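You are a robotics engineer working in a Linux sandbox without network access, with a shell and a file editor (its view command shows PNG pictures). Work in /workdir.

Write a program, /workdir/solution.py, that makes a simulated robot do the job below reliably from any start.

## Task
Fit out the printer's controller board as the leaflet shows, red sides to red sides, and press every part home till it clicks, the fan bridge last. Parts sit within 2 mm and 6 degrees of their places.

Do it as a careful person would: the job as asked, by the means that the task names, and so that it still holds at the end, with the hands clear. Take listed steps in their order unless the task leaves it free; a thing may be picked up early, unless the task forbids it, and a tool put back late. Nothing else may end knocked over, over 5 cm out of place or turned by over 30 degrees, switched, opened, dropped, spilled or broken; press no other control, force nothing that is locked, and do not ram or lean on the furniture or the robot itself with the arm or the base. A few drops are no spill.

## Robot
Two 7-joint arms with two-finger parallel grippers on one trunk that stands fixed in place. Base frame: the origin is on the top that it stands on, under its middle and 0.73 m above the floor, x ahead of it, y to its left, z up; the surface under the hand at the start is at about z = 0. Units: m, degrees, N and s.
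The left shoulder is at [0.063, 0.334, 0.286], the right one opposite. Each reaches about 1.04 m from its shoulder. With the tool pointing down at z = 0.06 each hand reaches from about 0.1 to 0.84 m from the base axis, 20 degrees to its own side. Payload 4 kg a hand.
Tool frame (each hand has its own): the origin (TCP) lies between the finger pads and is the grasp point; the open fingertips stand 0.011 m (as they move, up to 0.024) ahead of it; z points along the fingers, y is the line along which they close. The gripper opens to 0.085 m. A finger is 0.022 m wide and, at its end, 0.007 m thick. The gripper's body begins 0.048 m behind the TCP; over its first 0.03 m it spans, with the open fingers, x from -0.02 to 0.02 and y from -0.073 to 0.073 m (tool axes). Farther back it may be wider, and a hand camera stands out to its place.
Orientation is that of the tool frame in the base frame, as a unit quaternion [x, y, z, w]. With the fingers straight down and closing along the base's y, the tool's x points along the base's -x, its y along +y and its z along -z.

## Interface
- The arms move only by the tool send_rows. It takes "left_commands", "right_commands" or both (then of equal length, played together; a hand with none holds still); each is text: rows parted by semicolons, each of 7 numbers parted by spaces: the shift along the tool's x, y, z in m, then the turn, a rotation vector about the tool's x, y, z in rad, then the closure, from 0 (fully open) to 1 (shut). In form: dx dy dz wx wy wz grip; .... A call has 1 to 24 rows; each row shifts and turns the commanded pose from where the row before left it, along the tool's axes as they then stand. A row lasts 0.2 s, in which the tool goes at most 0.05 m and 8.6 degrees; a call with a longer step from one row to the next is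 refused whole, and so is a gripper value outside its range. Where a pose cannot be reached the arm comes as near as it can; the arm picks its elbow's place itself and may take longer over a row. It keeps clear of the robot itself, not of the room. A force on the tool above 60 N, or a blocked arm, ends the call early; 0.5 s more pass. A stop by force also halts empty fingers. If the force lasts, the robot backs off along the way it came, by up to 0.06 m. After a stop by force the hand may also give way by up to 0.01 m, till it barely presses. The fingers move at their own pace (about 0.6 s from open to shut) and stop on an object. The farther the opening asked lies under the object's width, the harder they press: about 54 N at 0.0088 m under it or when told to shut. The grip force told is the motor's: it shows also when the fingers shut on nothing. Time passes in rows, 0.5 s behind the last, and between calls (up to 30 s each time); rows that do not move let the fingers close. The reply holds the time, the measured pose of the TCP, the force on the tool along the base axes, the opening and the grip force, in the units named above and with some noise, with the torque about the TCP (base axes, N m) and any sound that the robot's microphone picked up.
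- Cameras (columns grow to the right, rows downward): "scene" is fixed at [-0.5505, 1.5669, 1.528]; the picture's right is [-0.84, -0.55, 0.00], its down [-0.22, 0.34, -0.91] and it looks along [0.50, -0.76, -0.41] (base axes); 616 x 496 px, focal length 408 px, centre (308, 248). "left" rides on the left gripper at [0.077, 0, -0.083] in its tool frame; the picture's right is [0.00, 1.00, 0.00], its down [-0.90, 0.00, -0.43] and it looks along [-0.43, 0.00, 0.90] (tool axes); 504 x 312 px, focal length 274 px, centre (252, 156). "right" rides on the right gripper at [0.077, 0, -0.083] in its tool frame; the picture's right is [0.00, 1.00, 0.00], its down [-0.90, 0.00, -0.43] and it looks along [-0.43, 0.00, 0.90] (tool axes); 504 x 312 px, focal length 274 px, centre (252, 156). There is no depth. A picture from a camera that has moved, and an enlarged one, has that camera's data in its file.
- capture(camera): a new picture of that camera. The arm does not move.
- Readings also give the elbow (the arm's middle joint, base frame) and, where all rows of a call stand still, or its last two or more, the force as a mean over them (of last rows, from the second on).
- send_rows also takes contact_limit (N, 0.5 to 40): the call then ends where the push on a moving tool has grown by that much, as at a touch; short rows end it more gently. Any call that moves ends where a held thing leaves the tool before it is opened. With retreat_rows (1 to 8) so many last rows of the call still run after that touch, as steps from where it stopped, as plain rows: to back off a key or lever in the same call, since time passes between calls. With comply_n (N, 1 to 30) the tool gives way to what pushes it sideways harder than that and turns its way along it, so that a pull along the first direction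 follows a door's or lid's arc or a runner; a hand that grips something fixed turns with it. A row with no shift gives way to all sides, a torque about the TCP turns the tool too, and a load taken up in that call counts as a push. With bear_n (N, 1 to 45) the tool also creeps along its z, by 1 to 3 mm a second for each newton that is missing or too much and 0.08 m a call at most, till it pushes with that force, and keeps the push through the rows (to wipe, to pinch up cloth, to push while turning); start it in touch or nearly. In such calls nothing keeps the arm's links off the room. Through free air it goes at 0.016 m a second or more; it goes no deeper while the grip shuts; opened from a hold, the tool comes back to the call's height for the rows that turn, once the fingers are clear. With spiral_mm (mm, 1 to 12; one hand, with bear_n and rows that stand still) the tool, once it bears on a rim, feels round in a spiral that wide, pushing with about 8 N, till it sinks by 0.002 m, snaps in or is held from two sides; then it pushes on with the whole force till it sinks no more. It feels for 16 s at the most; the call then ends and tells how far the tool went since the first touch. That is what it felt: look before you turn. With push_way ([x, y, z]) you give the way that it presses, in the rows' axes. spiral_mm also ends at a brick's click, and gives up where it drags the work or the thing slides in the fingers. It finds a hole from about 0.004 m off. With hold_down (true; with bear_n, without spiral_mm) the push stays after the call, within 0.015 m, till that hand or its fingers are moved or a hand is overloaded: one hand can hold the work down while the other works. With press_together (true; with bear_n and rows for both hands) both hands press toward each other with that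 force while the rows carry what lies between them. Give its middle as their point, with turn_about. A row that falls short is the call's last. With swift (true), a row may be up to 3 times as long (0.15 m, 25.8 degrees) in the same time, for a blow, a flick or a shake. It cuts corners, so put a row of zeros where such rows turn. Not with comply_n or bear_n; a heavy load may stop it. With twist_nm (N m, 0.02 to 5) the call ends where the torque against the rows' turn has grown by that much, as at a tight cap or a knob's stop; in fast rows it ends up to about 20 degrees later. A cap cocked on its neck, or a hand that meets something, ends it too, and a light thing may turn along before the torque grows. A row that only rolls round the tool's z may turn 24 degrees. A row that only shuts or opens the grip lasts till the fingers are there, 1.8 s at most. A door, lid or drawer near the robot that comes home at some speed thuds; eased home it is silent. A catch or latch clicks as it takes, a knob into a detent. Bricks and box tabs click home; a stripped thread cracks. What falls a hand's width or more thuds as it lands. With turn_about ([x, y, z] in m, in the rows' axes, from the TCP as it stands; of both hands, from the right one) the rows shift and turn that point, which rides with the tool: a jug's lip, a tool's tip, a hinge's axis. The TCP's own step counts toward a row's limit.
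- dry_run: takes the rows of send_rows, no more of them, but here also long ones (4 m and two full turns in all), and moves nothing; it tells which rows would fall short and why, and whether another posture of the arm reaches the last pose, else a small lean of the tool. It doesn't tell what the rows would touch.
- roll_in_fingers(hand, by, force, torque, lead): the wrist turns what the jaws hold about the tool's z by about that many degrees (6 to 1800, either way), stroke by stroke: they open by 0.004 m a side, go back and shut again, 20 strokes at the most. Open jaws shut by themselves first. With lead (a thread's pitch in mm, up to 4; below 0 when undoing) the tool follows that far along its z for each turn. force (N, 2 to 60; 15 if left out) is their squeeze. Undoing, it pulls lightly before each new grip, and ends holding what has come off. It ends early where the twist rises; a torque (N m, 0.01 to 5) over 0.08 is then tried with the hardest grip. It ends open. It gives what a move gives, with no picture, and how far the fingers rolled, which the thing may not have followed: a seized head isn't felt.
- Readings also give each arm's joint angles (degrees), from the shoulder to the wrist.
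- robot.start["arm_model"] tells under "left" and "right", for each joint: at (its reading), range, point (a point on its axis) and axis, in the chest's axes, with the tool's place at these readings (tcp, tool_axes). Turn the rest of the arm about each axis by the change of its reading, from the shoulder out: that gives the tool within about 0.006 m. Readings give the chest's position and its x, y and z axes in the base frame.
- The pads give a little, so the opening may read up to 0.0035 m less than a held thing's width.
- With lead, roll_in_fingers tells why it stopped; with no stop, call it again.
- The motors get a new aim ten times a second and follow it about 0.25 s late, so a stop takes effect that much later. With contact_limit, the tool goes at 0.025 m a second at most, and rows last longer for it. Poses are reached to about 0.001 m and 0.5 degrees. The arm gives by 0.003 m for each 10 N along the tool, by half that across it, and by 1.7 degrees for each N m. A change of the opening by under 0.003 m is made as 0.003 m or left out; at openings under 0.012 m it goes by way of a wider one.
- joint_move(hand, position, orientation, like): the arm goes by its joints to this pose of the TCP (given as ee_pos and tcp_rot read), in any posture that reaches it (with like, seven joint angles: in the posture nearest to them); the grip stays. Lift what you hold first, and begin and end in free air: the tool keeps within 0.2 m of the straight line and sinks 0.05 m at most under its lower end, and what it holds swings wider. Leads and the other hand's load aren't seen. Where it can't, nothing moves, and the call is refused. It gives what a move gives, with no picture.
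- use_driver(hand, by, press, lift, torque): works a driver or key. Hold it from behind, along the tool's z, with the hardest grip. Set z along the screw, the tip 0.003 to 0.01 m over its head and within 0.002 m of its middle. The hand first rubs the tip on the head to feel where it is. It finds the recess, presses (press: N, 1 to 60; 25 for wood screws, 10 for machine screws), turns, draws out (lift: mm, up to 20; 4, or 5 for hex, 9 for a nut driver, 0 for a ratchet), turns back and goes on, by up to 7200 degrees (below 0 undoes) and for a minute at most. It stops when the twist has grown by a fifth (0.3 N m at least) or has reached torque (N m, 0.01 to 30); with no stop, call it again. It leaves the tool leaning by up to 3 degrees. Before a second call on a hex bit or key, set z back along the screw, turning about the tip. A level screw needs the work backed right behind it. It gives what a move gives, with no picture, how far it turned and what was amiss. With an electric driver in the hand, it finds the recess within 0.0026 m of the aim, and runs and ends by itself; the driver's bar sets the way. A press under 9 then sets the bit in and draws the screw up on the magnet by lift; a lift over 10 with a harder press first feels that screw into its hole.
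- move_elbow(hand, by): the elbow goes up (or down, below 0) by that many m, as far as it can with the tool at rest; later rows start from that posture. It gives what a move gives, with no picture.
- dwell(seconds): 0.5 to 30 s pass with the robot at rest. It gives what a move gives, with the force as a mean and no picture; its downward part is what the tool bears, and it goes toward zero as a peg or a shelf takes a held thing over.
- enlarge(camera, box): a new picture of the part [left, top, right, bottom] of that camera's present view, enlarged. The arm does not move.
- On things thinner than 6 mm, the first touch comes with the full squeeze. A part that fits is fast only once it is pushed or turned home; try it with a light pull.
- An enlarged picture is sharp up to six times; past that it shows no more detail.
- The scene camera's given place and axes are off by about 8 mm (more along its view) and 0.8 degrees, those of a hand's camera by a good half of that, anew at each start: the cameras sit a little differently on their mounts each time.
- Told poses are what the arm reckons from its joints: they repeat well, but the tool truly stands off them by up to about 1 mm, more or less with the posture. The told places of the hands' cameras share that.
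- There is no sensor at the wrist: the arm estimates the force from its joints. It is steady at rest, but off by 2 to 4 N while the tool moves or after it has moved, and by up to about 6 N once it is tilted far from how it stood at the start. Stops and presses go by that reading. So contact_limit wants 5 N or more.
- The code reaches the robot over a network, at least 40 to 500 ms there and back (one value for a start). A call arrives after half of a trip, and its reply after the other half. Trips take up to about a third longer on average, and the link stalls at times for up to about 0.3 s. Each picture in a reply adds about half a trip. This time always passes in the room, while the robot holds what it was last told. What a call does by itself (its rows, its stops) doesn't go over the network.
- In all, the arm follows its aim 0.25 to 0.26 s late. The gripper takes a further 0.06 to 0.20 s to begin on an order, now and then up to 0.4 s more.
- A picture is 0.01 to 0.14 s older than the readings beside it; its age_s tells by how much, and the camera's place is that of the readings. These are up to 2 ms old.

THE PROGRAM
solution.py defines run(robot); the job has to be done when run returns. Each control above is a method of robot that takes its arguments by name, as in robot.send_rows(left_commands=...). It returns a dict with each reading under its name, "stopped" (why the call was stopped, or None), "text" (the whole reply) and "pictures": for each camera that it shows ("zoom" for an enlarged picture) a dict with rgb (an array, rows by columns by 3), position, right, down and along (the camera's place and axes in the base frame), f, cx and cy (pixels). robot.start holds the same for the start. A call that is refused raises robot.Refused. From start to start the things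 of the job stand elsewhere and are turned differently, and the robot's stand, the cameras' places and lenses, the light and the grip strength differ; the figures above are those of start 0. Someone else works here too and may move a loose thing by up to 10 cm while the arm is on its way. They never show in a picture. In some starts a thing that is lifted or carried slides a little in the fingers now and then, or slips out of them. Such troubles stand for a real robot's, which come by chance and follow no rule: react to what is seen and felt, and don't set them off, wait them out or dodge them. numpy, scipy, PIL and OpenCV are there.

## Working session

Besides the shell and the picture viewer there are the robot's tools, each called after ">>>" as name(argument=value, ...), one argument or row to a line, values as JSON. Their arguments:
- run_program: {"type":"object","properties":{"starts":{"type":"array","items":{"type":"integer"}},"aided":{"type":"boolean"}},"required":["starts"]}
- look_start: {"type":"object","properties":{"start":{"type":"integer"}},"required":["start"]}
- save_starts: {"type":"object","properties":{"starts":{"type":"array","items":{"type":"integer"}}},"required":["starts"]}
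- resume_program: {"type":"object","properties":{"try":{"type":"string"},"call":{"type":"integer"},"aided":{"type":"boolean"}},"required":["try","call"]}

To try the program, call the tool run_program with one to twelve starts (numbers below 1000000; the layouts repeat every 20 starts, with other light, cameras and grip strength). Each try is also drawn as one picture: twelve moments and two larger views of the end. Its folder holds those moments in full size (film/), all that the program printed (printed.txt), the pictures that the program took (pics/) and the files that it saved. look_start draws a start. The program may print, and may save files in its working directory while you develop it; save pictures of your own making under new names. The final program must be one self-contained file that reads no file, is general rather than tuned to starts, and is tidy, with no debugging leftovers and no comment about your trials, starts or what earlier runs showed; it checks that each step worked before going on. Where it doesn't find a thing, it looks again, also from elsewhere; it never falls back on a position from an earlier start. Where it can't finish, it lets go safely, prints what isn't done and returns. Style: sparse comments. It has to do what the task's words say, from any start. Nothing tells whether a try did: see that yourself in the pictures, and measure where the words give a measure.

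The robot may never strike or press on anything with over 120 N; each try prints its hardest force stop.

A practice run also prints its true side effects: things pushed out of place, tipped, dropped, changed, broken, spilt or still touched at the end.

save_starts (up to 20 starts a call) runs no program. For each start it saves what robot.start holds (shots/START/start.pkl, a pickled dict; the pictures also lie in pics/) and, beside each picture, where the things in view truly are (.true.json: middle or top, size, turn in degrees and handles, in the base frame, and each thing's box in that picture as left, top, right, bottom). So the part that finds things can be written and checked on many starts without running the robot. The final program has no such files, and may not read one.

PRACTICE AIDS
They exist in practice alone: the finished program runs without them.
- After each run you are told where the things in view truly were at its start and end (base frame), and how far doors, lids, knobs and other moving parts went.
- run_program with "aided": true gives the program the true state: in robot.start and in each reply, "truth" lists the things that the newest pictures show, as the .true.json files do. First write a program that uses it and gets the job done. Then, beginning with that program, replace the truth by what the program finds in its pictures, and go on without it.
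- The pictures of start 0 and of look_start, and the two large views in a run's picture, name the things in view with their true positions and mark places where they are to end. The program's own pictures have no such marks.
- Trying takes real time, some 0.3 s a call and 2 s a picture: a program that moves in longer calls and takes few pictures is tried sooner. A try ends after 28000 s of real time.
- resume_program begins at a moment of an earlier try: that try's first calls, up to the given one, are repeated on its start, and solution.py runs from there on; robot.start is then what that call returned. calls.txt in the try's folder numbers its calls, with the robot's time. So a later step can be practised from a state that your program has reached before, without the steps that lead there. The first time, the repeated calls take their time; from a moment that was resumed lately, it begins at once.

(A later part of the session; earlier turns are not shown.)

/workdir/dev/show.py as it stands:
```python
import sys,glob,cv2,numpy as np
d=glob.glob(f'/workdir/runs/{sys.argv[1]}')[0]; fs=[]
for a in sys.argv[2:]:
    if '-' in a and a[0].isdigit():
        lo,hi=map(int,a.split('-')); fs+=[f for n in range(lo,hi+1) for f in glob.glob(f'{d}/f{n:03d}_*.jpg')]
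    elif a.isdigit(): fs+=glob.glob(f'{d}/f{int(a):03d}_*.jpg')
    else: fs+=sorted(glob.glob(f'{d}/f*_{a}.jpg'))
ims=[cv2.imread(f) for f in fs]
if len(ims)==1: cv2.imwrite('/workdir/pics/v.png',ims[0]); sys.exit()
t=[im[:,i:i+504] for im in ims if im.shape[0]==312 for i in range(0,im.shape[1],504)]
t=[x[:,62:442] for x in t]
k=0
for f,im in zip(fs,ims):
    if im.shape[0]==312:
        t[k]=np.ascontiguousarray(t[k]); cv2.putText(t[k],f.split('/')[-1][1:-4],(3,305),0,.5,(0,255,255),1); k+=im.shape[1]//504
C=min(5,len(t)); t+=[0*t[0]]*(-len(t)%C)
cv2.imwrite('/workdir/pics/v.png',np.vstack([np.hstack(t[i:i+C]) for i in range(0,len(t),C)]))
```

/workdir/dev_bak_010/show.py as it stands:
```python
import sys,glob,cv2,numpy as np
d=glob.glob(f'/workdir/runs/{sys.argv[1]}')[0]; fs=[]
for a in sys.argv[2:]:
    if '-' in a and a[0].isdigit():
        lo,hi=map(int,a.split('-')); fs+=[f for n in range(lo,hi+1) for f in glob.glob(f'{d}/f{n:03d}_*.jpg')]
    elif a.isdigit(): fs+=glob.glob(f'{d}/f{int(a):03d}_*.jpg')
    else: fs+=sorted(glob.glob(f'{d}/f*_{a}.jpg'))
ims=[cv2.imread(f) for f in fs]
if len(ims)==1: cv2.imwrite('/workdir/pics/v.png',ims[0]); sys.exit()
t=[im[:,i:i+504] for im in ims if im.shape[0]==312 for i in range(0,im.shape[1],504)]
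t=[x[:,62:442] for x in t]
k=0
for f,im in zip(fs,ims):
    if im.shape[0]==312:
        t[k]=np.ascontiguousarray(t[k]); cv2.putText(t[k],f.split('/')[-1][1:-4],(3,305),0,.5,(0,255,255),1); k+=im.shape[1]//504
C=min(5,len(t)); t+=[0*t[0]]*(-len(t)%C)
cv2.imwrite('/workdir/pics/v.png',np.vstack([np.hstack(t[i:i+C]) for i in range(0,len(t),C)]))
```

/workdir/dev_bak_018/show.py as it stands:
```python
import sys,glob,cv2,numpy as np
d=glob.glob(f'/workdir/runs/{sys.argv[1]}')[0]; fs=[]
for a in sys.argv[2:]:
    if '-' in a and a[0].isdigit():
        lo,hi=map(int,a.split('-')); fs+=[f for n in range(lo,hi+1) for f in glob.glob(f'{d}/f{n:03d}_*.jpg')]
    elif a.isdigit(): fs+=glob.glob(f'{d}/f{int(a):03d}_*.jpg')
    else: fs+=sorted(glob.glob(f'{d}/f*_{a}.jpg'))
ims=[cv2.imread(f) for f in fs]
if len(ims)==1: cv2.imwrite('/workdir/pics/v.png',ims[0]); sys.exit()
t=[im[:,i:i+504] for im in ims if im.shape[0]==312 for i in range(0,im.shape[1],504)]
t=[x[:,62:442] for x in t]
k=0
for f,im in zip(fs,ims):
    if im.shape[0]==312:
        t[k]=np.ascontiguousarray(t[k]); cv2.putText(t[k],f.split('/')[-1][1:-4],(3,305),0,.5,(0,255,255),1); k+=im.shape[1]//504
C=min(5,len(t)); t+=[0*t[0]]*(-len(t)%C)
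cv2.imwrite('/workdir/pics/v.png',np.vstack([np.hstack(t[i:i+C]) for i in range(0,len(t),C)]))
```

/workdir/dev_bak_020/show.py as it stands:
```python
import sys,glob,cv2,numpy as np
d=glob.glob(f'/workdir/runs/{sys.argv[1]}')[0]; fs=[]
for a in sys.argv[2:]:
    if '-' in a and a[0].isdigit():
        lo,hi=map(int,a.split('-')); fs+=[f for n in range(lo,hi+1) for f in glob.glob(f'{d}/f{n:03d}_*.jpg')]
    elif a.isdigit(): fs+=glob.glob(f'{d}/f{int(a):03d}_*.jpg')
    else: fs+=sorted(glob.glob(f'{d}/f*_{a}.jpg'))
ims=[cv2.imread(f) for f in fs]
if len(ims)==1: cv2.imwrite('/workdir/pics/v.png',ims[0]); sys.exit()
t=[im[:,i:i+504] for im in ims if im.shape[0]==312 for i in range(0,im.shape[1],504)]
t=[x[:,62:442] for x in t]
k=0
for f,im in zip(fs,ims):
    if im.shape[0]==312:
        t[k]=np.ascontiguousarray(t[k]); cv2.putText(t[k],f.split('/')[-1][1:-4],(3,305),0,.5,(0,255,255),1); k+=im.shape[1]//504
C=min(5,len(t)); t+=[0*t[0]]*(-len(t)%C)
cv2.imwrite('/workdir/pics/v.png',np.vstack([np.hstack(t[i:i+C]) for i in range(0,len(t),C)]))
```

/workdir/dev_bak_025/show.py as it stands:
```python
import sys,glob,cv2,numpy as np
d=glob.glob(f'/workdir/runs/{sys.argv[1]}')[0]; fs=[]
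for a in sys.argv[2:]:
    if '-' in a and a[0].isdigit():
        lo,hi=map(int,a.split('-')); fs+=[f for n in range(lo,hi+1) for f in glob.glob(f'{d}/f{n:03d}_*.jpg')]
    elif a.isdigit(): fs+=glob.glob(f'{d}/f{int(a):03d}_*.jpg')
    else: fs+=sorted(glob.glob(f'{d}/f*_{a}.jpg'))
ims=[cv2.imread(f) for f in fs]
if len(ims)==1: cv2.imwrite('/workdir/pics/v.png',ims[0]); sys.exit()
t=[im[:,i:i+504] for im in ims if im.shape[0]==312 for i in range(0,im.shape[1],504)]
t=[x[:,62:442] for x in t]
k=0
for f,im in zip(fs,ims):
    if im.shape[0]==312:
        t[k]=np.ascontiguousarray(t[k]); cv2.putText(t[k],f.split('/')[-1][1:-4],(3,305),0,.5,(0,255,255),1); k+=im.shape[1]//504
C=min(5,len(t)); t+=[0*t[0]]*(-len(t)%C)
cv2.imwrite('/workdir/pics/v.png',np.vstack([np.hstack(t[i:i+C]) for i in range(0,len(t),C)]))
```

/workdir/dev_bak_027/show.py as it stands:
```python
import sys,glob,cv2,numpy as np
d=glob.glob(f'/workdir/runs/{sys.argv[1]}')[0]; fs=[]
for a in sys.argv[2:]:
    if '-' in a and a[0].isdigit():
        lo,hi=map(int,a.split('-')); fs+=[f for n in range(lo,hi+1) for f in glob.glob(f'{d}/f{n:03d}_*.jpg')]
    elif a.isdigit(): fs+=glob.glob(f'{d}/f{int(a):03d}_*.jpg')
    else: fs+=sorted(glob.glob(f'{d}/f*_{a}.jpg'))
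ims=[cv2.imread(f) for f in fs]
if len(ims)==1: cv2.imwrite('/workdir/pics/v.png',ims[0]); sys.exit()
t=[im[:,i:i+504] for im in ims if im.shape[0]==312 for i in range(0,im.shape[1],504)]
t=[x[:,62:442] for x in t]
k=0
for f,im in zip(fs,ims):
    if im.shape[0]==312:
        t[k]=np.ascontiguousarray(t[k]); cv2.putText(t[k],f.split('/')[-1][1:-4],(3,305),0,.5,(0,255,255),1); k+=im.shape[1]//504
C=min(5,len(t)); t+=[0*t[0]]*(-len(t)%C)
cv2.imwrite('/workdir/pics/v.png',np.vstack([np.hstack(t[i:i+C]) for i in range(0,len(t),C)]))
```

```bash
cd /workdir; cat dev/h_motion.py dev/dbg.py; cat dev/st.py
```

```text
# ---------------------------------------------------------------- moving the arms

class Trouble(Exception):
    """A step did not work out; the caller looks again and retries."""


class Declined(Trouble):
    """The robot refused a call."""


def rows_between(start, goal, closure, step):
    d = inv(start) @ goal
    spin = untwist(d)[3:]
    n = int(max(1, np.ceil(np.linalg.norm(d[:3, 3]) / step), np.ceil(np.degrees(np.linalg.norm(spin)) / 8)))
    return [[*Rotation.from_rotvec(-spin * i / n).apply(d[:3, 3] / n), *spin / n, closure] for i in range(n)]


class Arms:
    """Both arms, their cameras, and the things that they have to keep clear of."""

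    def __init__(self, robot):
        self.robot, self.reply = robot, robot.start
        self.closure = {h: 0.0 for h in HANDS}
        self.mount = {h: np.eye(4) for h in HANDS}
        self.gain = {h: white_balance(robot.start["pictures"][h]["rgb"]) for h in HANDS}
        self.held = {h: None for h in HANDS}
        self.trail = {h: [] for h in HANDS}
        self.things = []
        self.clicks = 0
        self.random = np.random.default_rng(0)

    def call(self, control, **arguments):
        try:
            self.reply = {**self.reply, **getattr(self.robot, control)(**arguments)}
        except self.robot.Refused as refusal:
            raise Declined(str(refusal)) from None
        self.clicks += sum(line.count("snap") + line.count("click") for line in self.reply["text"].splitlines() if line.startswith("heard"))
        for hand in HANDS:
            if self.held[hand]:
                part, grasp = self.held[hand]
                part.pose = self.tool(hand) @ inv(grasp.local)
        return self.reply

    def tool(self, hand):
        return pose(self.reply[hand + "_ee_pos"], Rotation.from_quat(self.reply[hand + "_tcp_rot"]).as_matrix())

    def joints(self, hand):
        return np.radians(self.reply[hand + "_joint angles"])

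    def opening(self, hand):
        return self.reply[hand + "_opening"]

    def force(self, hand):
        return np.array(self.reply[hand + "_wrist_force"])

    def holds(self, hand, width):
        return max(width - 4 * MM, 1.5 * MM) < self.opening(hand) < width + 1.5 * MM and self.reply[hand + "_gripper_force"] > 5

    def send(self, hand, rows, **options):
        for i in range(0, len(rows), 24):
            text = "; ".join(" ".join(f"{v:.6f}" for v in row) for row in rows[i:i + 24])
            if self.call("send_rows", **{hand + "_commands": text}, **options)["stopped"]:
                break
        return self.reply["stopped"]

    def still(self, hand, count):
        return [[0, 0, 0, 0, 0, 0, self.closure[hand]]] * count

    def shift(self, hand, by):
        """Shift the commanded pose along the base axes."""
        return self.send(hand, [[*by @ self.tool(hand)[:3, :3], 0, 0, 0, self.closure[hand]]] + self.still(hand, 2))

    def line(self, hand, goal, step=0.02, **options):
        """Straight move; gives the reason if it was stopped."""
        return self.send(hand, rows_between(self.tool(hand), goal, self.closure[hand], step) + self.still(hand, 2), **options)

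    def move(self, hand, goal, step=0.02, exact=False, **options):
        """Straight move that has to arrive."""
        for _ in range(4 if exact else 2):
            if self.line(hand, goal, step, **options):
                raise Trouble(f"the {hand} hand was stopped: {self.reply['stopped']}")
            if gap(self.tool(hand), goal) < (0.2 if exact else 2.5) * MM and angle(self.tool(hand), goal) < (0.25 if exact else 3):
                break
        if gap(self.tool(hand), goal) > 4 * MM:
            raise Trouble(f"the {hand} hand fell short")

    def set_opening(self, hand, width):
        self.closure[hand] = float(np.clip(1 - width / FULL_OPENING, 0, 1))
        self.send(hand, self.still(hand, 3))

    def gear(self, hand, opening=None, held=None):
        """Balls round a hand, its fingertips and its load."""
        opening = self.opening(hand) if opening is None else opening
        balls = np.r_[hand_balls(opening), [(0, s * (opening / 2 + 0.004), tip_reach(opening) - 0.012, 0.014) for s in (-1, 1)]]
        if held or self.held[hand]:
            part, grasp = held or self.held[hand]
            half = np.ptp(part.shape.corners, axis=0) / 2
            along = np.array([max(half[0] - 0.015, 0), 0, 0])
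            ends = apply(inv(grasp.local), [part.shape.middle - along, part.shape.middle + along])
            balls = np.r_[balls, chain(*ends, 5 if along[0] else 1, np.linalg.norm(half - along))]
        return balls

    def balls(self, hand):
        return arm_balls(hand, self.joints(hand), self.gear(hand))[0]

    def standing(self, *but):
        but = [*but, *(held[0] for held in self.held.values() if held)]
        return [t for t in self.things if t not in but]

    def clearance(self, hand, q, gear, things, other=True):
        """For rows of joint angles, the room to the table, the things and the robot, with the other arm as it stands or parked."""
        balls = arm_balls(hand, q, gear)
        centres, radii = balls[:, 4:, :3].reshape(-1, 3), balls[:, 4:, 3].ravel()
        free = centres[:, 2] - radii
        for thing in things:
            local = apply(inv(thing.pose), centres)
            near = np.linalg.norm(local - thing.shape.middle, axis=1) - radii < thing.shape.radius + 0.04
            if near.any() and thing.name != "robot":
                free[near] = np.minimum(free[near], thing.shape.distance(local[near]) - radii[near])
        return np.min([free.reshape(len(balls), -1).min(1), ball_gap(balls, np.r_[TRUNK, COLUMNS[COLUMNS[:, 1] * SIDE[hand] < 0]]),
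                       ball_gap(balls[:, 11:], COLUMNS), ball_gap(balls[:, 14:], balls[:, :5]),
                       ball_gap(balls, self.balls(OTHER[hand]) if other else PARKED_BALLS[OTHER[hand]]) - 0.01], 0)

    def choices(self, hand, goal, then=None, gear=None, other=True, but=None):
        """Good postures at a goal, the cheapest first; 'then' is a pose near by and an opening to which the hand goes on."""
        q, room = postures(hand, goal)
        index, things = np.flatnonzero(room > 5), self.standing(but)
        if len(index) and then:
            following, more = postures(hand, then[0])
            room = np.where(np.abs(following - q).max(1) < 1.0, np.minimum(room, more), -1)
            index = np.flatnonzero(room > 5)
            if len(index):
                index = index[self.clearance(hand, following[index], hand_balls(then[1]), things, False) > 0.003]
        if len(index):
            index = index[self.clearance(hand, q[index], self.gear(hand) if gear is None else gear, things, other) > 0.008]
        cost = np.abs(q - self.joints(hand)) @ JOINT_COST + 2.5 * np.abs(SWIVEL) + 15 / np.maximum(room, 1)
        return [(cost[i], q[i]) for i in sorted(index, key=lambda i: cost[i])]

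    def path_clear(self, hand, a, b, slack=0.17):
        t = np.linspace(0, 1, 3 + int(np.abs(b - a) @ JOINT_COST / 0.05))
        q = a + (b - a) * t[:, None]
        tcp = forward(hand, q)[0][:, -1]
        along = np.clip((tcp - tcp[0]) @ unit(tcp[-1] - tcp[0]), 0, np.linalg.norm(tcp[-1] - tcp[0]))
        stray = np.linalg.norm(tcp - tcp[0] - along[:, None] * unit(tcp[-1] - tcp[0]), axis=1).max()
        if stray > slack or tcp[:, 2].min() < min(tcp[0, 2], tcp[-1, 2]) - 0.04:
            return False
        gear, gain = self.gear(hand), 0.03 * np.abs(b - a) @ JOINT_COST * t
        height = (arm_balls(hand, q, gear)[:, 4:] @ [0, 0, 1, -1]).min(1)
        return all((room >= np.minimum(wanted, np.minimum(room[0] + gain, room[-1] + gain[::-1]) - 0.003)).all()
                   for room, wanted in ((height, 0.055), (self.clearance(hand, q, gear, self.standing()), 0.02)))

    def plain_route(self, hand, goal):
        """Joint waypoints to a posture, or None; a load is kept low and near the straight line, where a fall does the least harm."""
        start, slack = self.joints(hand), 0.04 if self.held[hand] else 0.17
        if self.path_clear(hand, start, goal, slack):
            return [goal]
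        a, b = forward(hand, np.array([start, goal]))[0][:, -1]
        t = np.linspace(0, 1, 3 + int(np.abs(goal - start) @ JOINT_COST / 1.2))[1:-1, None]
        for level in (0.11, 0.135, 0.16, 0.2):
            line = np.maximum(a + (b - a) * t, (0.14, -1, level))
            way = pinned(hand, start + (goal - start) * t, line)
            on_line = np.abs(forward(hand, way)[0][:, -1] - line).max() < 0.03
            if on_line and self.clearance(hand, way, self.gear(hand), self.standing()).min() > 0.022:
                if all(self.path_clear(hand, *leg, slack) for leg in zip([start, *way], [*way, goal])):
                    return [*way, goal]
        return None

    def roundabout_route(self, hand, goal):
        start = self.joints(hand)
        if self.path_clear(hand, start, goal):
            return [goal]
        outward, inward = [], []
        for trial in range(80):
            share = self.random.choice([0, 1, self.random.uniform(0.1, 0.9)], p=[0.15, 0.15, 0.7])
            via = start + (goal - start) * share + self.random.normal(0, 0.05 + 0.007 * trial, 7)
            via[1] -= np.sign(via[1]) * self.random.uniform(0, 0.4)
            via = np.clip(via, JOINT_MIN + 0.15, JOINT_MAX - 0.1)
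            if self.clearance(hand, via, self.gear(hand), self.standing())[0] < 0.03:
                continue
            first, second = self.path_clear(hand, start, via), self.path_clear(hand, via, goal)
            if first and second:
                return [via, goal]
            for a, b in [(via, v) for v in inward[-3:] if first] + [(v, via) for v in outward[-3:] if second]:
                if self.path_clear(hand, a, b):
                    return [a, b, goal]
            outward += [via] * first
            inward += [via] * second
        return None

    def swing(self, hand, q, goal=None, splits=4):
        """One joint move; where the robot declines it, its halves."""
        places, R = forward(hand, q)
        T = pose(places[0, -1], R[0]) if goal is None else goal
        try:
            self.call("joint_move", hand=hand, position=T[:3, 3].tolist(), like=np.degrees(q).tolist(),
                      orientation=Rotation.from_matrix(T[:3, :3]).as_quat().tolist())
        except Declined:
            debug("refused", hand, splits, np.degrees(self.joints(hand)), np.degrees(q), T[:3, 3])
            return splits > 0 and self.swing(hand, (self.joints(hand) + q) / 2, None, splits - 1) and self.swing(hand, q, goal, splits - 1)
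        if self.reply["stopped"]:
            raise Trouble(f"the {hand} arm was stopped: {self.reply['stopped']}")
        return True

    def reach(self, hand, options):
        """Go to the first of the options (posture, pose, ...) to which there is a way, a plain one if any; gives that option."""
        for router, some in ((self.plain_route, options[:12]), (self.roundabout_route, options[:4])):
            for option in some:
                start, way = self.joints(hand), router(hand, option[0])
                if way and all(self.swing(hand, via) for via in way[:-1]) and self.swing(hand, *option[:2]):
                    self.trail[hand] += [start, *way[:-1]]
                    return option
        return None

    def travel(self, hand, goal, postures):
        """Go to a pose through free air in one of the given postures, the other arm having made way."""
        self.park(OTHER[hand])
        if not self.reach(hand, [(q, goal) for _, q in postures]):
            raise Trouble(f"no way for the {hand} arm")

    def withdraw(self, hand):
        """Try to take an arm out to its own side, if need be by the way that it came."""
        parked, trail = np.r_[PARKED[:6], self.joints(hand)[6].clip(-2.8, 2.8)], self.trail[hand]
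        while np.abs(self.joints(hand) - parked)[:6].max() > 0.15 and not self.reach(hand, [(parked, None)]):
            if not trail or not self.path_clear(hand, self.joints(hand), trail[-1]) or not self.swing(hand, trail.pop()):
                return False
        trail.clear()
        return True

    def park(self, hand):
        for _ in range(2):
            if self.withdraw(hand) or (not self.held[OTHER[hand]] and self.withdraw(OTHER[hand]) and self.withdraw(hand)):
                return
            self.line(hand, shifted(self.tool(hand), 0.05 * UP), contact_limit=10)
        raise Trouble(f"the {hand} arm cannot make way")

import pickle as _pickle, time as _time
np.set_printoptions(precision=3, suppress=True, linewidth=200)
_S = {"n": 0, "calls": 0, "t": 0.0}


def debug(*a):
    with open("/dev/stdout" if _S.get("echo") else "log.txt", "a") as f:
        print(f"[{_S['calls']} {_S['t']:.0f}s]", *[round(float(x), 4) if isinstance(x, (float, np.floating)) else x for x in a], file=f)


def debug_reply(arms, control, arguments):
    _S["calls"] += 1
    _S["t"] = arms.reply["time_s"]
    if control in ("enlarge", "capture"):
        return
    lines = [l for l in arms.reply["text"].splitlines() if not l.startswith(("left_", "right_", "time_s", "chest", "truth", "sound: none", "left joints allow", "right joints allow", "stops so far"))]
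    if lines and lines != _S.get("lines"):
        debug("  reply", control, {k: v for k, v in arguments.items() if k in ("hand", "contact_limit", "bear_n", "spiral_mm")}, " | ".join(lines)[:400])
    _S["lines"] = lines


def debug_trouble(e):
    import traceback
    debug("TROUBLE", e if isinstance(e, Trouble) else "BUG " + traceback.format_exc())


def _draw(v, shape, T, im=None):
    im = np.ascontiguousarray(v.rgb[:, :, ::-1]) if im is None else im
    if hasattr(shape, "points"):
        for u in v.project(apply(T, shape.points[shape.outline(apply(inv(T), v.pose[:3, 3]))])):
            if 0 <= u[0] < im.shape[1] - 1 and 0 <= u[1] < im.shape[0] - 1:
                im[int(round(u[1])), int(round(u[0]))] = (255, 255, 0)
    return im


def debug_fit(what, part, T, support, views):
    _S["n"] += 1
    if T is None:
        return debug(what, part.name, "no views")
    debug(f"#{_S['n']}", what, part.name, round(float(support), 2), "change", untwist(inv(part.pose) @ T) * np.repeat([1000, 57.3], 3))
    im = np.hstack([_draw(v, part.shape, T) for v in views])
    cv2.putText(im, f"{_S['n']} {what} {support:.2f}", (3, 14), 0, .5, (0, 255, 255), 1)
    cv2.imwrite(f"f{_S['n']:03d}_{what}.jpg", im)
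    _pickle.dump((part.name, part.pose, T, [(v.hand, cv2.imencode(".png", v.rgb)[1], v.f, v.centre, v.pose, [(s.lo[0, 1] * 2, P) for s, P in v.fingers], v.gain) for v in views]), open(f"f{_S['n']:03d}.pkl", "wb"))


def debug_survey(job, views):
    _S["n"] += 1
    debug(f"#{_S['n']}", "survey", [(t.name, (t.middle * 1000).round().astype(int).tolist(), round(180 - lean(t.pose))) for t in job.things if t.loose or t.name in ("holder", "leaflet")])
    ims = []
    for v in views[:4]:
        im = None
        for t in job.things:
            im = _draw(v, t.shape, t.pose, im)
        ims.append(im)
    ims += [0 * ims[0]] * (4 - len(ims))
    cv2.imwrite(f"f{_S['n']:03d}_survey.jpg", np.vstack([np.hstack(ims[:2]), np.hstack(ims[2:])]))
    _pickle.dump([(t.name, t.pose, t.loose, HOLDERS.index(t.shape) if t.name == "holder" else t.shape is MAST) for t in job.things], open(f"things{_S['n']:03d}.pkl", "wb"))


def _shape_key(shape):
    for k, v in [*SHAPES.items(), ("BOARD", BOARD), ("H0", HOLDERS[0]), ("H1", HOLDERS[1]), ("LEAFLET", LEAFLET), ("WALL", WALL), ("NEIGHBOURS", NEIGHBOURS), ("FEET", FEET), ("MAST", MAST)]:
        if v is shape:
            return k


def _state(job):
    things = [t for t in job.things if _shape_key(t.shape)]
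    return dict(things=[(t.name, _shape_key(t.shape), {k: v for k, v in vars(t).items() if k not in ("name", "shape", "views")}) for t in things],
                held={h: v and (things.index(v[0]), vars(v[1])) for h, v in job.held.items() if not v or v[0] in things},
                done=[SEATS.index(t) for t in job.done], mount=job.mount, gain=job.gain, closure=job.closure, reply={k: v for k, v in job.reply.items() if k.startswith(("left_", "right_", "time"))})


def _restore(robot, state):
    shapes = {**SHAPES, "BOARD": BOARD, "H0": HOLDERS[0], "H1": HOLDERS[1], "LEAFLET": LEAFLET, "WALL": WALL, "NEIGHBOURS": NEIGHBOURS, "FEET": FEET, "MAST": MAST}
    robot.start["pictures"] = {h: {"rgb": np.full((4, 4, 3), 128.0)} for h in HANDS}
    job = Job(robot)
    job.mount.update(state["mount"])
    job.done = [SEATS[i] for i in state["done"] if isinstance(i, int)]
    job.gain, job.closure = state["gain"], state["closure"]
    job.reply = {**state["reply"], **job.reply}
    for name, key, more in state["things"]:
        job.things.append(Thing(name, shapes[key], None))
        vars(job.things[-1]).update(more)
    job.board = next(t for t in job.things if t.name == "board")
    for h, v in state["held"].items():
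        if v:
            g = Grasp(None, None, None)
            vars(g).update(v[1])
            job.held[h] = job.things[v[0]], g
    return job


_call = Arms.call


def _logged_call(self, control, **arguments):
    if type(self.robot).__name__ != "Fake":
        with open("states.pkl", "ab") as f:
            _pickle.dump((_S["calls"], _state(self)), f)
    reply = _call(self, control, **arguments)
    debug_reply(self, control, arguments)
    return reply


Arms.call = _logged_call
"""offline: load(run, call) -> (namespace, job);  cli: st.py RUN CALL probe.py -> solution.py"""
import sys, glob, pickle, base64
def source():
    return "".join(open(f).read() for f in sorted(glob.glob('/workdir/dev/[a-z]_*.py')) + ['/workdir/dev/dbg.py'])
def state(run, call):
    found = None
    with open(f'/workdir/runs/{run}/states.pkl', 'rb') as f:
        while True:
            try: n, s = pickle.load(f)
            except EOFError: return found
            if n <= call: found = s
class Fake:
    offline = True
    start = {}
    class Refused(Exception): pass
def lib():
    import types
    m = types.ModuleType('sol'); open('/tmp/sol_src.py','w').write(source()); exec(compile(source(), '/tmp/sol_src.py', 'exec'), m.__dict__); return m
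def load(run, call, m=None):
    m = m or lib()
    return m, m._restore(Fake(), state(run, call))
if __name__ == '__main__':
    run, call, probe = sys.argv[1], int(sys.argv[2]), sys.argv[3]
    s = base64.b64encode(pickle.dumps(state(run, call))).decode()
    open('/workdir/solution.py', 'w').write(source() + open(probe).read() + f'''

def run(robot):
    import base64
    _S["calls"] = {call}
    probe(_restore(robot, _pickle.loads(base64.b64decode("{s}"))))
''')
```

```bash
cd /workdir; ls runs/028_start33 | grep -v "^f[0-9]" | head -30; grep -nE "TROUBLE|BUG|plan|aside|lay |drag" runs/028_start33/log.txt | cut -c1-220 | tail -70
```

```text
calls.txt
film.png
log.txt
printed.txt
solution.py
states.pkl
things001.pkl
things021.pkl
things064.pkl
things084.pkl
297:[909 1493s] #61 held relay 0.67 change [-0.515  0.087 -0.349 -0.01   0.881 -0.082]
299:[915 1507s] #62 held relay 0.71 change [ 0.498  0.77  -0.588  0.354  1.569 -0.264]
302:[926 1521s] #63 held relay 0.76 change [-0.337 -0.281 -0.163  0.401  0.619 -0.102]
304:[930 1536s] TROUBLE the left arm was stopped: stopped (left hand): the held thing left the tool; the commanded pose is now the measured one
309:[1108 1688s] spot [0.169 0.031 0.013] red [0.31 0.91 0.4  0.36] relay 0.8807 174.8993
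310:[1108 1688s] spot [0.333 0.285 0.005] gold [0.11 0.04 0.16 0.08 0.  ] relay 0.0865 22.6091
311:[1108 1688s] spot [0.367 0.235 0.005] gold [0.   0.06 0.11 0.06 0.05 0.06] relay 0.0773 4.6363
312:[1108 1688s] spot [0.347 0.283 0.021] gold [0.02 0.07 0.17 0.   0.06] relay 0.1511 17.3679
313:[1108 1688s] spot [0.345 0.299 0.013] gold [0.09 0.13 0.08 0.   0.04] relay 0.0819 22.6826
319:[1108 1688s] spot [0.335 0.257 0.005] gold [0.14 0.05 0.03 0.08 0.03] relay 0.0807 18.593
323:[1116 1728s] #65 inspect relay 0.89 change [-0.349 -0.684 -0.238 -0.172 -0.05   0.359]
324:[1116 1728s] plan relay [0.173 0.016 0.008] 3.7 right 0.022 0.031 0.3698 True
325:[1123 1749s] #66 pick relay 0.82 change [-0.07   0.335 -0.441  0.039 -0.017 -0.28 ]
328:[1132 1762s] #67 held relay 0.78 change [-0.426  0.005  0.249  0.161 -0.154 -0.007]
330:[1143 1789s] #68 held relay 0.75 change [ 0.527 -0.614  0.087 -0.134 -0.557 -0.429]
333:[1154 1802s] #69 held relay 0.85 change [ 0.034  0.044 -0.075  0.027  0.205 -0.065]
338:[1169 1834s] #70 held relay 0.7 change [ 0.043 -0.646 -0.199  0.235 -0.025  0.049]
341:[1175 1840s] #71 held relay 0.73 change [ 0.091  0.272 -0.435  0.39  -0.501  0.144]
342:[1179 1845s] aligned relay left 
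361:[1196 1863s] #72 seated relay 0.82 change [-0.083 -0.014 -0.018 -0.576  0.937 -0.05 ]
363:[1206 1885s] plan plug [0.154 0.061 0.007] 3.6 right 0.021 0.03 1.5353 True
399:[1290 2017s] plan stick [0.35  0.258 0.028] 0.3 left 0.0074 0.0164 0.4496 False
405:[1304 2039s] TROUBLE the left arm was stopped: stopped (left hand): the held thing left the tool; the commanded pose is now the measured one
409:[1345 2160s] spot [0.319 0.223 0.032] gold [0.12 0.12 0.02 0.03] relay 0.1983 15.5228
413:[1352 2179s] plan stick [0.341 0.237 0.008] 3.7 left 0.0159 0.0249 3.2005 True
418:[1362 2199s] TROUBLE something is in the way of the left hand
420:[1369 2210s] plan stick [0.342 0.237 0.008] 3.8 right 0.0159 0.0249 1.4722 True
425:[1381 2240s] TROUBLE something is in the way of the right hand
427:[1393 2259s] plan stick [0.342 0.237 0.008] 4.7 left 0.0159 0.0249 0.291 True
432:[1403 2275s] TROUBLE something is in the way of the left hand
434:[1410 2290s] plan stick [0.342 0.237 0.008] 4.8 right 0.0159 0.0249 1.5646 True
439:[1429 2324s] TROUBLE something is in the way of the right hand
441:[1443 2349s] plan stick [0.342 0.237 0.008] 9.7 left 0.0159 0.0249 1.624 True
446:[1453 2366s] TROUBLE something is in the way of the left hand
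448:[1460 2377s] plan stick [0.341 0.237 0.008] 9.8 right 0.0159 0.0249 1.6912 True
453:[1475 2408s] TROUBLE something is in the way of the right hand
455:[1487 2427s] plan stick [0.341 0.237 0.008] 10.7 left 0.0159 0.0249 0.3528 True
460:[1497 2444s] TROUBLE something is in the way of the left hand
462:[1504 2458s] plan stick [0.342 0.237 0.008] 10.8 right 0.0159 0.0249 1.4291 True
467:[1523 2493s] TROUBLE something is in the way of the right hand
469:[1537 2517s] plan stick [0.342 0.237 0.008] 15.7 left 0.0159 0.0249 1.6537 True
474:[1547 2534s] TROUBLE something is in the way of the left hand
476:[1554 2545s] plan stick [0.342 0.237 0.008] 15.8 right 0.0159 0.0249 1.2663 True
481:[1569 2576s] TROUBLE something is in the way of the right hand
483:[1581 2595s] plan stick [0.341 0.237 0.008] 16.7 left 0.0159 0.0249 0.4605 True
488:[1591 2611s] TROUBLE something is in the way of the left hand
490:[1598 2626s] aside stick [0.342 0.237 0.008] 0.3687 left 0.0159 0.0249 1.7581
495:[1608 2641s] TROUBLE something is in the way of the left hand
497:[1615 2652s] aside stick [0.341 0.237 0.008] 0.4422 left 0.0159 0.0249 1.265
502:[1622 2668s] TROUBLE something is in the way of the left hand
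504:[1629 2682s] aside stick [0.342 0.237 0.008] 0.4565 right 0.0159 0.0249 1.3699
509:[1645 2710s] TROUBLE something is in the way of the right hand
511:[1657 2730s] aside stick [0.342 0.237 0.008] 0.4964 right 0.0159 0.0249 1.5847
516:[1673 2763s] TROUBLE something is in the way of the right hand
518:[1687 2786s] aside stick [0.342 0.237 0.008] 2.1901 left 0.0369 0.0459 0.8799
523:[1697 2803s] TROUBLE something is in the way of the left hand
525:[1704 2815s] aside stick [0.341 0.237 0.008] 2.1779 left 0.0369 0.0459 1.5848
530:[1714 2834s] TROUBLE something is in the way of the left hand
532:[1721 2844s] plan stick [0.34  0.236 0.009] 16.8 right 0.0159 0.0249 2.0332 True
537:[1737 2871s] TROUBLE something is in the way of the right hand
539:[1749 2893s] aside stick [0.34  0.236 0.009] 2.2807 right 0.0369 0.0459 1.8285
544:[1764 2920s] TROUBLE something is in the way of the right hand
546:[1775 2940s] aside stick [0.34  0.237 0.008] 2.3804 right 0.0369 0.0459 0.6525
551:[1791 2973s] TROUBLE something is in the way of the right hand
553:[1804 2992s] aside stick [0.339 0.236 0.008] 3.3275 left 0.0369 0.0459 27.7537
558:[1814 3010s] TROUBLE something is in the way of the left hand
560:[1821 3030s] aside stick [0.339 0.236 0.008] 1.6011 left 0.0159 0.0249 27.8358
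565:[1831 3047s] TROUBLE something is in the way of the left hand
567:[1840 3061s] plan stick [0.339 0.237 0.008] 21.8 right 0.0159 0.0249 0.8879 True
572:[1855 3088s] TROUBLE something is in the way of the right hand
```

```bash
cd /workdir; grep -nE "TROUBLE|BUG|plan|aside|lay |drag" runs/028_start39/log.txt | cut -c1-220 | tail -100
```

```text
13:[117 209s] spot [ 0.321 -0.312  0.005] red [0.59 0.64 0.58] relay 0.864 213.4719
17:[123 233s] plan blue driver [0.119 0.068 0.008] 5.0 right 0.0203 0.0293 13.3256 True
52:[211 397s] plan blue driver [0.266 0.25  0.008] 5.2 right 0.0203 0.0293 13.4478 True
86:[305 573s] aside blue driver [0.414 0.178 0.007] 1.4595 right 0.0203 0.0293 1.3713
91:[319 605s] lay blue driver right [0.364 0.264 0.008]
93:[334 646s] plan blue driver [0.363 0.264 0.007] 5.0 left 0.0203 0.0293 14.0614 True
127:[421 808s] aside red fuse [ 0.267 -0.094  0.015] 19.7779 right 0.0124 0.0215 15.7128
129:[426 823s] TROUBLE the red fuse has moved
131:[433 836s] TROUBLE the red fuse cannot be got at
133:[439 866s] TROUBLE the red fuse cannot be got at
135:[445 895s] TROUBLE the red fuse cannot be got at
137:[451 926s] TROUBLE the red fuse cannot be got at
139:[457 956s] TROUBLE the red fuse cannot be got at
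141:[463 987s] TROUBLE the red fuse cannot be got at
143:[469 1018s] TROUBLE the red fuse cannot be got at
145:[475 1050s] TROUBLE the red fuse cannot be got at
147:[481 1079s] TROUBLE the red fuse cannot be got at
149:[487 1108s] TROUBLE the red fuse cannot be got at
151:[493 1138s] TROUBLE the red fuse cannot be got at
153:[499 1168s] TROUBLE the red fuse cannot be got at
155:[505 1200s] TROUBLE the red fuse cannot be got at
157:[511 1232s] TROUBLE the red fuse cannot be got at
159:[517 1265s] TROUBLE the red fuse cannot be got at
161:[523 1296s] TROUBLE the red fuse cannot be got at
163:[529 1326s] TROUBLE the red fuse cannot be got at
165:[535 1355s] TROUBLE the red fuse cannot be got at
167:[541 1386s] TROUBLE the red fuse cannot be got at
169:[547 1417s] TROUBLE the red fuse cannot be got at
171:[553 1447s] TROUBLE the red fuse cannot be got at
173:[559 1479s] TROUBLE the red fuse cannot be got at
175:[565 1513s] TROUBLE the red fuse cannot be got at
178:[579 1567s] aside bridge [0.373 0.004 0.022] 0.2608 right 0.04 0.049 0.2703
183:[593 1598s] lay bridge right [0.373 0.004 0.022]
186:[611 1633s] aside bridge [0.373 0.003 0.022] 0.2502 right 0.04 0.049 0.2737
191:[625 1662s] lay bridge right [0.375 0.083 0.022]
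193:[640 1698s] plan blue fuse [ 0.399 -0.102  0.003] 8.0 right 0.0182 0.0272 2.077 True
228:[731 1859s] #70 inspect relay 0.88 change [-0.469  0.997 -1.722 -0.292  0.026  0.001]
229:[731 1859s] plan relay [ 0.329 -0.304  0.008] 3.7 right 0.022 0.031 0.5674 True
230:[735 1876s] #71 pick relay 0.88 change [0.366 0.1   0.095 0.083 0.014 0.105]
233:[744 1889s] #72 held relay 0.83 change [-0.102  0.229  0.325  0.405 -0.189  0.009]
235:[755 1910s] #73 held relay 0.78 change [ 0.523 -0.213 -0.663  0.534  0.797  0.067]
238:[766 1925s] #74 held relay 0.87 change [ 0.048  0.713 -0.08  -0.624 -0.298  0.248]
242:[780 1955s] #75 held relay 0.72 change [ 0.417 -0.9    0.858 -0.215 -0.38   0.396]
245:[786 1961s] #76 held relay 0.72 change [-0.436 -0.204 -0.352 -0.093  0.785 -0.033]
246:[790 1967s] aligned relay left 
264:[807 1987s] #77 seated relay 0.8 change [-0.602 -0.129  0.161  0.453  1.415 -0.592]
266:[818 2017s] aside plug [ 0.182 -0.299  0.012] 0.8196 left 0.021 0.03 15.5936
271:[837 2058s] lay plug left [ 0.135 -0.131  0.008]
273:[855 2104s] plan plug [ 0.135 -0.131  0.008] 3.8 left 0.021 0.03 0.4383 True
308:[945 2265s] plan stick [0.323 0.169 0.028] 0.4 right 0.0074 0.0164 0.5684 False
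337:[1004 2359s] TROUBLE the red fuse cannot be got at
339:[1010 2389s] TROUBLE the red fuse cannot be got at
341:[1016 2420s] TROUBLE the red fuse cannot be got at
343:[1022 2449s] TROUBLE the red fuse cannot be got at
345:[1028 2478s] TROUBLE the red fuse cannot be got at
347:[1034 2508s] TROUBLE the red fuse cannot be got at
349:[1040 2538s] TROUBLE the red fuse cannot be got at
351:[1046 2571s] TROUBLE the red fuse cannot be got at
353:[1052 2603s] TROUBLE the red fuse cannot be got at
355:[1058 2632s] TROUBLE the red fuse cannot be got at
357:[1064 2663s] TROUBLE the red fuse cannot be got at
359:[1070 2694s] TROUBLE the red fuse cannot be got at
361:[1076 2725s] TROUBLE the red fuse cannot be got at
363:[1082 2753s] TROUBLE the red fuse cannot be got at
365:[1088 2781s] TROUBLE the red fuse cannot be got at
367:[1094 2810s] TROUBLE the red fuse cannot be got at
369:[1100 2838s] TROUBLE the red fuse cannot be got at
371:[1106 2871s] TROUBLE the red fuse cannot be got at
373:[1112 2905s] TROUBLE the red fuse cannot be got at
375:[1118 2939s] TROUBLE the red fuse cannot be got at
377:[1124 2970s] TROUBLE the red fuse cannot be got at
379:[1130 3002s] TROUBLE the red fuse cannot be got at
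381:[1136 3036s] TROUBLE the red fuse cannot be got at
383:[1142 3069s] TROUBLE the red fuse cannot be got at
```

```bash
cd /workdir; sed -n 399,432p runs/028_start33/log.txt | cut -c1-420; python3 dev/show.py 028_start33 85-90; ls runs/028_start33 | grep survey
```

```text
[1290 2017s] plan stick [0.35  0.258 0.028] 0.3 left 0.0074 0.0164 0.4496 False
[1294 2025s] #82 pick stick 0.93 change [ 0.291 -0.101 -0.146 -0.145 -0.178 -0.717]
[1299 2032s] touched left False 0.0 0.1713
[1300 2034s] grip left 0.0074 0.0076 49.0 [-0.768  0.084 -0.271]
[1303 2038s] #83 held stick 0.81 change [-0.093  0.117  0.001 -0.519  0.062  0.176]
[1304 2039s]   reply joint_move {'hand': 'left'} head pan, tilt: [-2.2, 67.3] | stopped (left hand): the held thing left the tool; the commanded pose is now the measured one
[1304 2039s] TROUBLE the left arm was stopped: stopped (left hand): the held thing left the tool; the commanded pose is now the measured one
[1305 2043s]   reply joint_move {'hand': 'left'} head pan, tilt: [-2.2, 67.3]
[1331 2113s] holder 922.9816 [ 0.156 -0.088  0.   ]
[1345 2160s] spot [0.341 0.237 0.013] gold [0.98 0.97 1.   1.  ] stick 0.7766 249.999
[1345 2160s] spot [0.319 0.223 0.032] gold [0.12 0.12 0.02 0.03] relay 0.1983 15.5228
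[1345 2160s] spot [0.347 0.259 0.005] gold [0.23 0.19 0.3  0.31] stick 0.2977 11.8037
[1345 2160s] #84 survey [('leaflet', [551, 75, 107], 20), ('bridge', [367, 42, 21], 0), ('stick', [343, 238, 5], 90)]
[1352 2179s] #85 inspect stick 0.82 change [0.844 3.228 1.011 1.079 0.085 9.364]
[1352 2179s] plan stick [0.341 0.237 0.008] 3.7 left 0.0159 0.0249 3.2005 True
[1356 2190s] #86 pick stick 0.81 change [ 0.04   0.421 -0.17   0.448  0.025 -0.367]
[1361 2197s]   reply send_rows {'contact_limit': 6} head pan, tilt: [-2.2, 67.3] | stopped in row 4 (left hand): the force on the tool changed by as much as was asked; the commanded pose now lies on the row's line, as far along as the tool got
[1361 2197s] touched left True 0.005 12.3206
[1362 2199s]   reply send_rows {} head pan, tilt: [-2.2, 67.3]
[1362 2199s] TROUBLE something is in the way of the left hand
[1369 2210s] #87 inspect stick 0.87 change [ -0.342  -0.346  -0.092  -0.246  -0.054 178.186]
[1369 2210s] plan stick [0.342 0.237 0.008] 3.8 right 0.0159 0.0249 1.4722 True
[1378 2235s] #88 pick stick 0.85 change [ 0.44  -0.678  0.614 -0.071  0.042  0.273]
[1380 2238s]   reply send_rows {'contact_limit': 6} head pan, tilt: [-2.2, 67.3] | stopped in row 6 (right hand): the force on the tool changed by as much as was asked; the commanded pose now lies on the row's line, as far along as the tool got
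[1380 2238s] touched right True 0.005 10.3897
[1381 2240s]   reply send_rows {} head pan, tilt: [-2.2, 67.3]
[1381 2240s] TROUBLE something is in the way of the right hand
[1393 2259s] #89 inspect stick 0.81 change [ 0.088  1.337 -0.552  1.425 -0.321 -1.025]
[1393 2259s] plan stick [0.342 0.237 0.008] 4.7 left 0.0159 0.0249 0.291 True
[1397 2266s] #90 pick stick 0.86 change [-0.444 -0.736 -0.174 -0.88   0.388  0.255]
[1402 2273s]   reply send_rows {'contact_limit': 6} head pan, tilt: [-2.2, 67.3] | stopped in row 4 (left hand): the force on the tool changed by as much as was asked; the commanded pose now lies on the row's line, as far along as the tool got
[1402 2273s] touched left True 0.005 11.3843
[1403 2275s]   reply send_rows {} head pan, tilt: [-2.2, 67.3]
[1403 2275s] TROUBLE something is in the way of the left hand
f001_survey.jpg
f021_survey.jpg
f064_survey.jpg
f084_survey.jpg
```

View /workdir/pics/v.png

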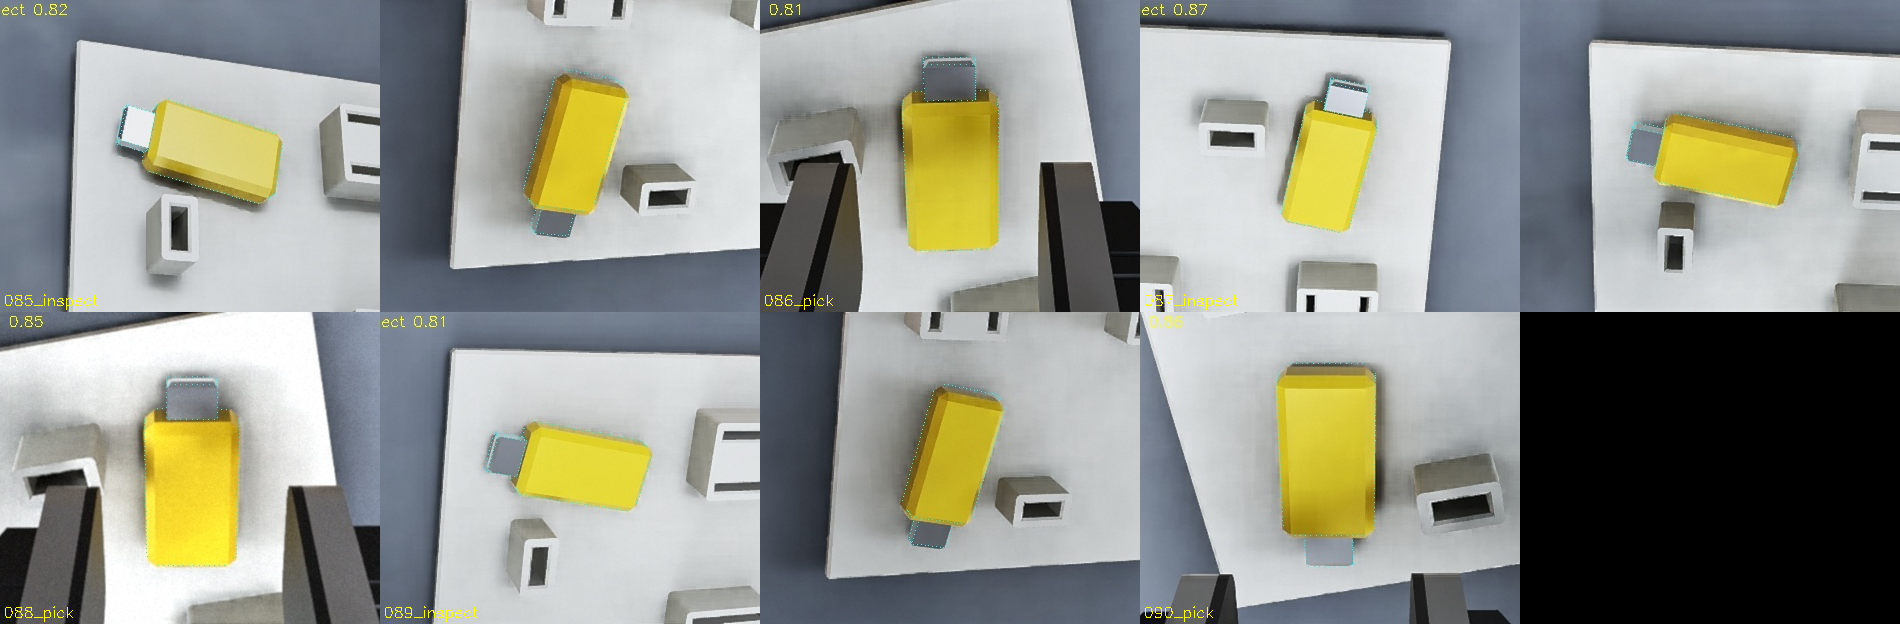

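```bash
cd /workdir; grep -h "holder " runs/02[578]*/log.txt | cut -c1-90 | head -0; for r in runs/02[578]*; do echo $r; grep -h "\] holder " $r/log.txt | awk '{printf "%d ", $4} END {print ""}'; done; head -20 runs/028_start33/log.txt | cut -c1-600
```

```text
runs/025_start17
21448 19085 22257 20464 21022 20052 22384 20475 
runs/025_start2
15549 12000 14513 11199 15872 13072 14711 12818 16780 13362 16799 12885 
runs/025_start3
20933 18705 21107 18202 20954 19023 26093 17987 20712 18650 24179 16877 21366 19295 
runs/025_start5
19738 17754 
runs/025_start6
14804 10583 
runs/027_start11
18149 18167 18851 18559 
runs/027_start12
21993 17351 21286 16906 20954 17177 
runs/027_start2
16306 11695 16340 11728 16642 11381 15864 13711 16261 16361 14289 12177 16954 13525 14966 13470 16800 13212 14236 13293 
runs/027_start7
20047 19290 
runs/027_start8
20854 18652 
runs/027_start9
21700 17588 
runs/028_start14
20551 17900 20470 19170 19171 16937 20729 19472 21694 20342 21042 19889 18737 18403 16950 13752 
runs/028_start16
3793 2752 3933 2583 2848 2538 4129 2756 3776 2825 3985 2564 3690 1772 2768 1754 2950 2336 2870 2298 2851 2246 4403 1650 4023 2536 2668 2247 4179 1908 3126 2824 4338 3541 4400 3653 3228 2789 3870 2692 3367 2191 4067 3524 4562 2614 3587 2948 4241 3367 5019 3159 4375 3510 
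runs/028_start18
22418 18916 
runs/028_start24
22492 21436 22937 21240 22571 20896 22702 20810 22699 20816 26242 22377 
runs/028_start33
1562 131 656 922 
runs/028_start39
18586 18498 
[1 1s]   reply send_rows {} head pan, tilt: [-2.2, 67.3]
[6 11s] board [0.265 0.076 0.   ] 1740.467
[67 142s] calibrated 10 4 0.7547 [0.259 0.075 0.   ] [array([ 6.378, -0.775,  1.886, -4.651,  2.319,  3.518]), array([-0.84 , -6.047,  4.641, -1.571,  1.236,  5.665])]
[71 152s] holder 1562.0281 [ 0.157 -0.086  0.   ]
[116 212s] spot [0.157 0.065 0.013] green [0.98 1.   0.98 0.98] plug 0.3594 173.8391
[116 212s] spot [0.351 0.259 0.032] gold [0.92 0.92 0.92 0.95] stick 0.798 134.3097
[116 212s] spot [0.179 0.297 0.005] blue [0.85 0.63 0.99] blue driver 0.7352 110.5766
[116 212s] spot [0.361 0.139 0.013] blue [0.91 0.94 0.84 0.84] blue driver 0.7399 95.55
[116 212s] spot [ 0.163 -0.037  0.013] red [0.93 0.98 0.52 0.48] relay 0.662 214.2013
[116 212s] spot [0.087 0.141 0.013] gold [0.89 0.48 0.88] gold driver 0.7589 110.6008
[116 212s] spot [0.193 0.155 0.005] blue [0.91 0.12 0.88 0.72] blue fuse 0.7536 90.3918
[116 212s] spot [0.157 0.051 0.013] green [0.55 0.63 0.85 0.93] plug 0.8323 220.6596
[116 212s] spot [ 0.333 -0.269  0.005] red [0.97 0.96] red fuse 0.8597 128.9096
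[116 212s] spot [0.359 0.287 0.005] gold [0.14 0.12 0.   0.  ] stick 0.3008 0.0845
[116 212s] spot [0.259 0.107 0.032] blue [0.37 0.32 0.83 0.71] blue driver 0.6431 8.3172
[116 212s] spot [0.261 0.121 0.005] blue [0.   0.   0.65 0.72] blue driver 0.4674 27.8074
[116 212s] spot [0.267 0.101 0.021] purple [0.   0.02 0.44 0.53] blue driver 0.401 12.9169
[116 212s] spot [0.255 0.105 0.013] red [0.07 0.02 0.34 0.46] blue driver 0.5288 30.1978
[116 212s] #1 survey [('leaflet', [551, 75, 107], 20), ('bridge', [367, 42, 21], 0), ('plug', [157, 61, 7], 91), ('relay', [165, -50, 13], 90), ('red fuse', [337, -272, 1], 83), ('stick', [351, 258, 27], 0), ('gold driver', [83, 136, 7], 103), ('blue driver', [183, 302, 8], 102), ('blue driver', [358, 133, 8], 103), ('blue fuse', [187, 154, 2], 87)]
[123 246s] #2 inspect blue driver 0.75 change [ 0.384 -0.56  -0.248 -0.018  1.17   0.155]
```

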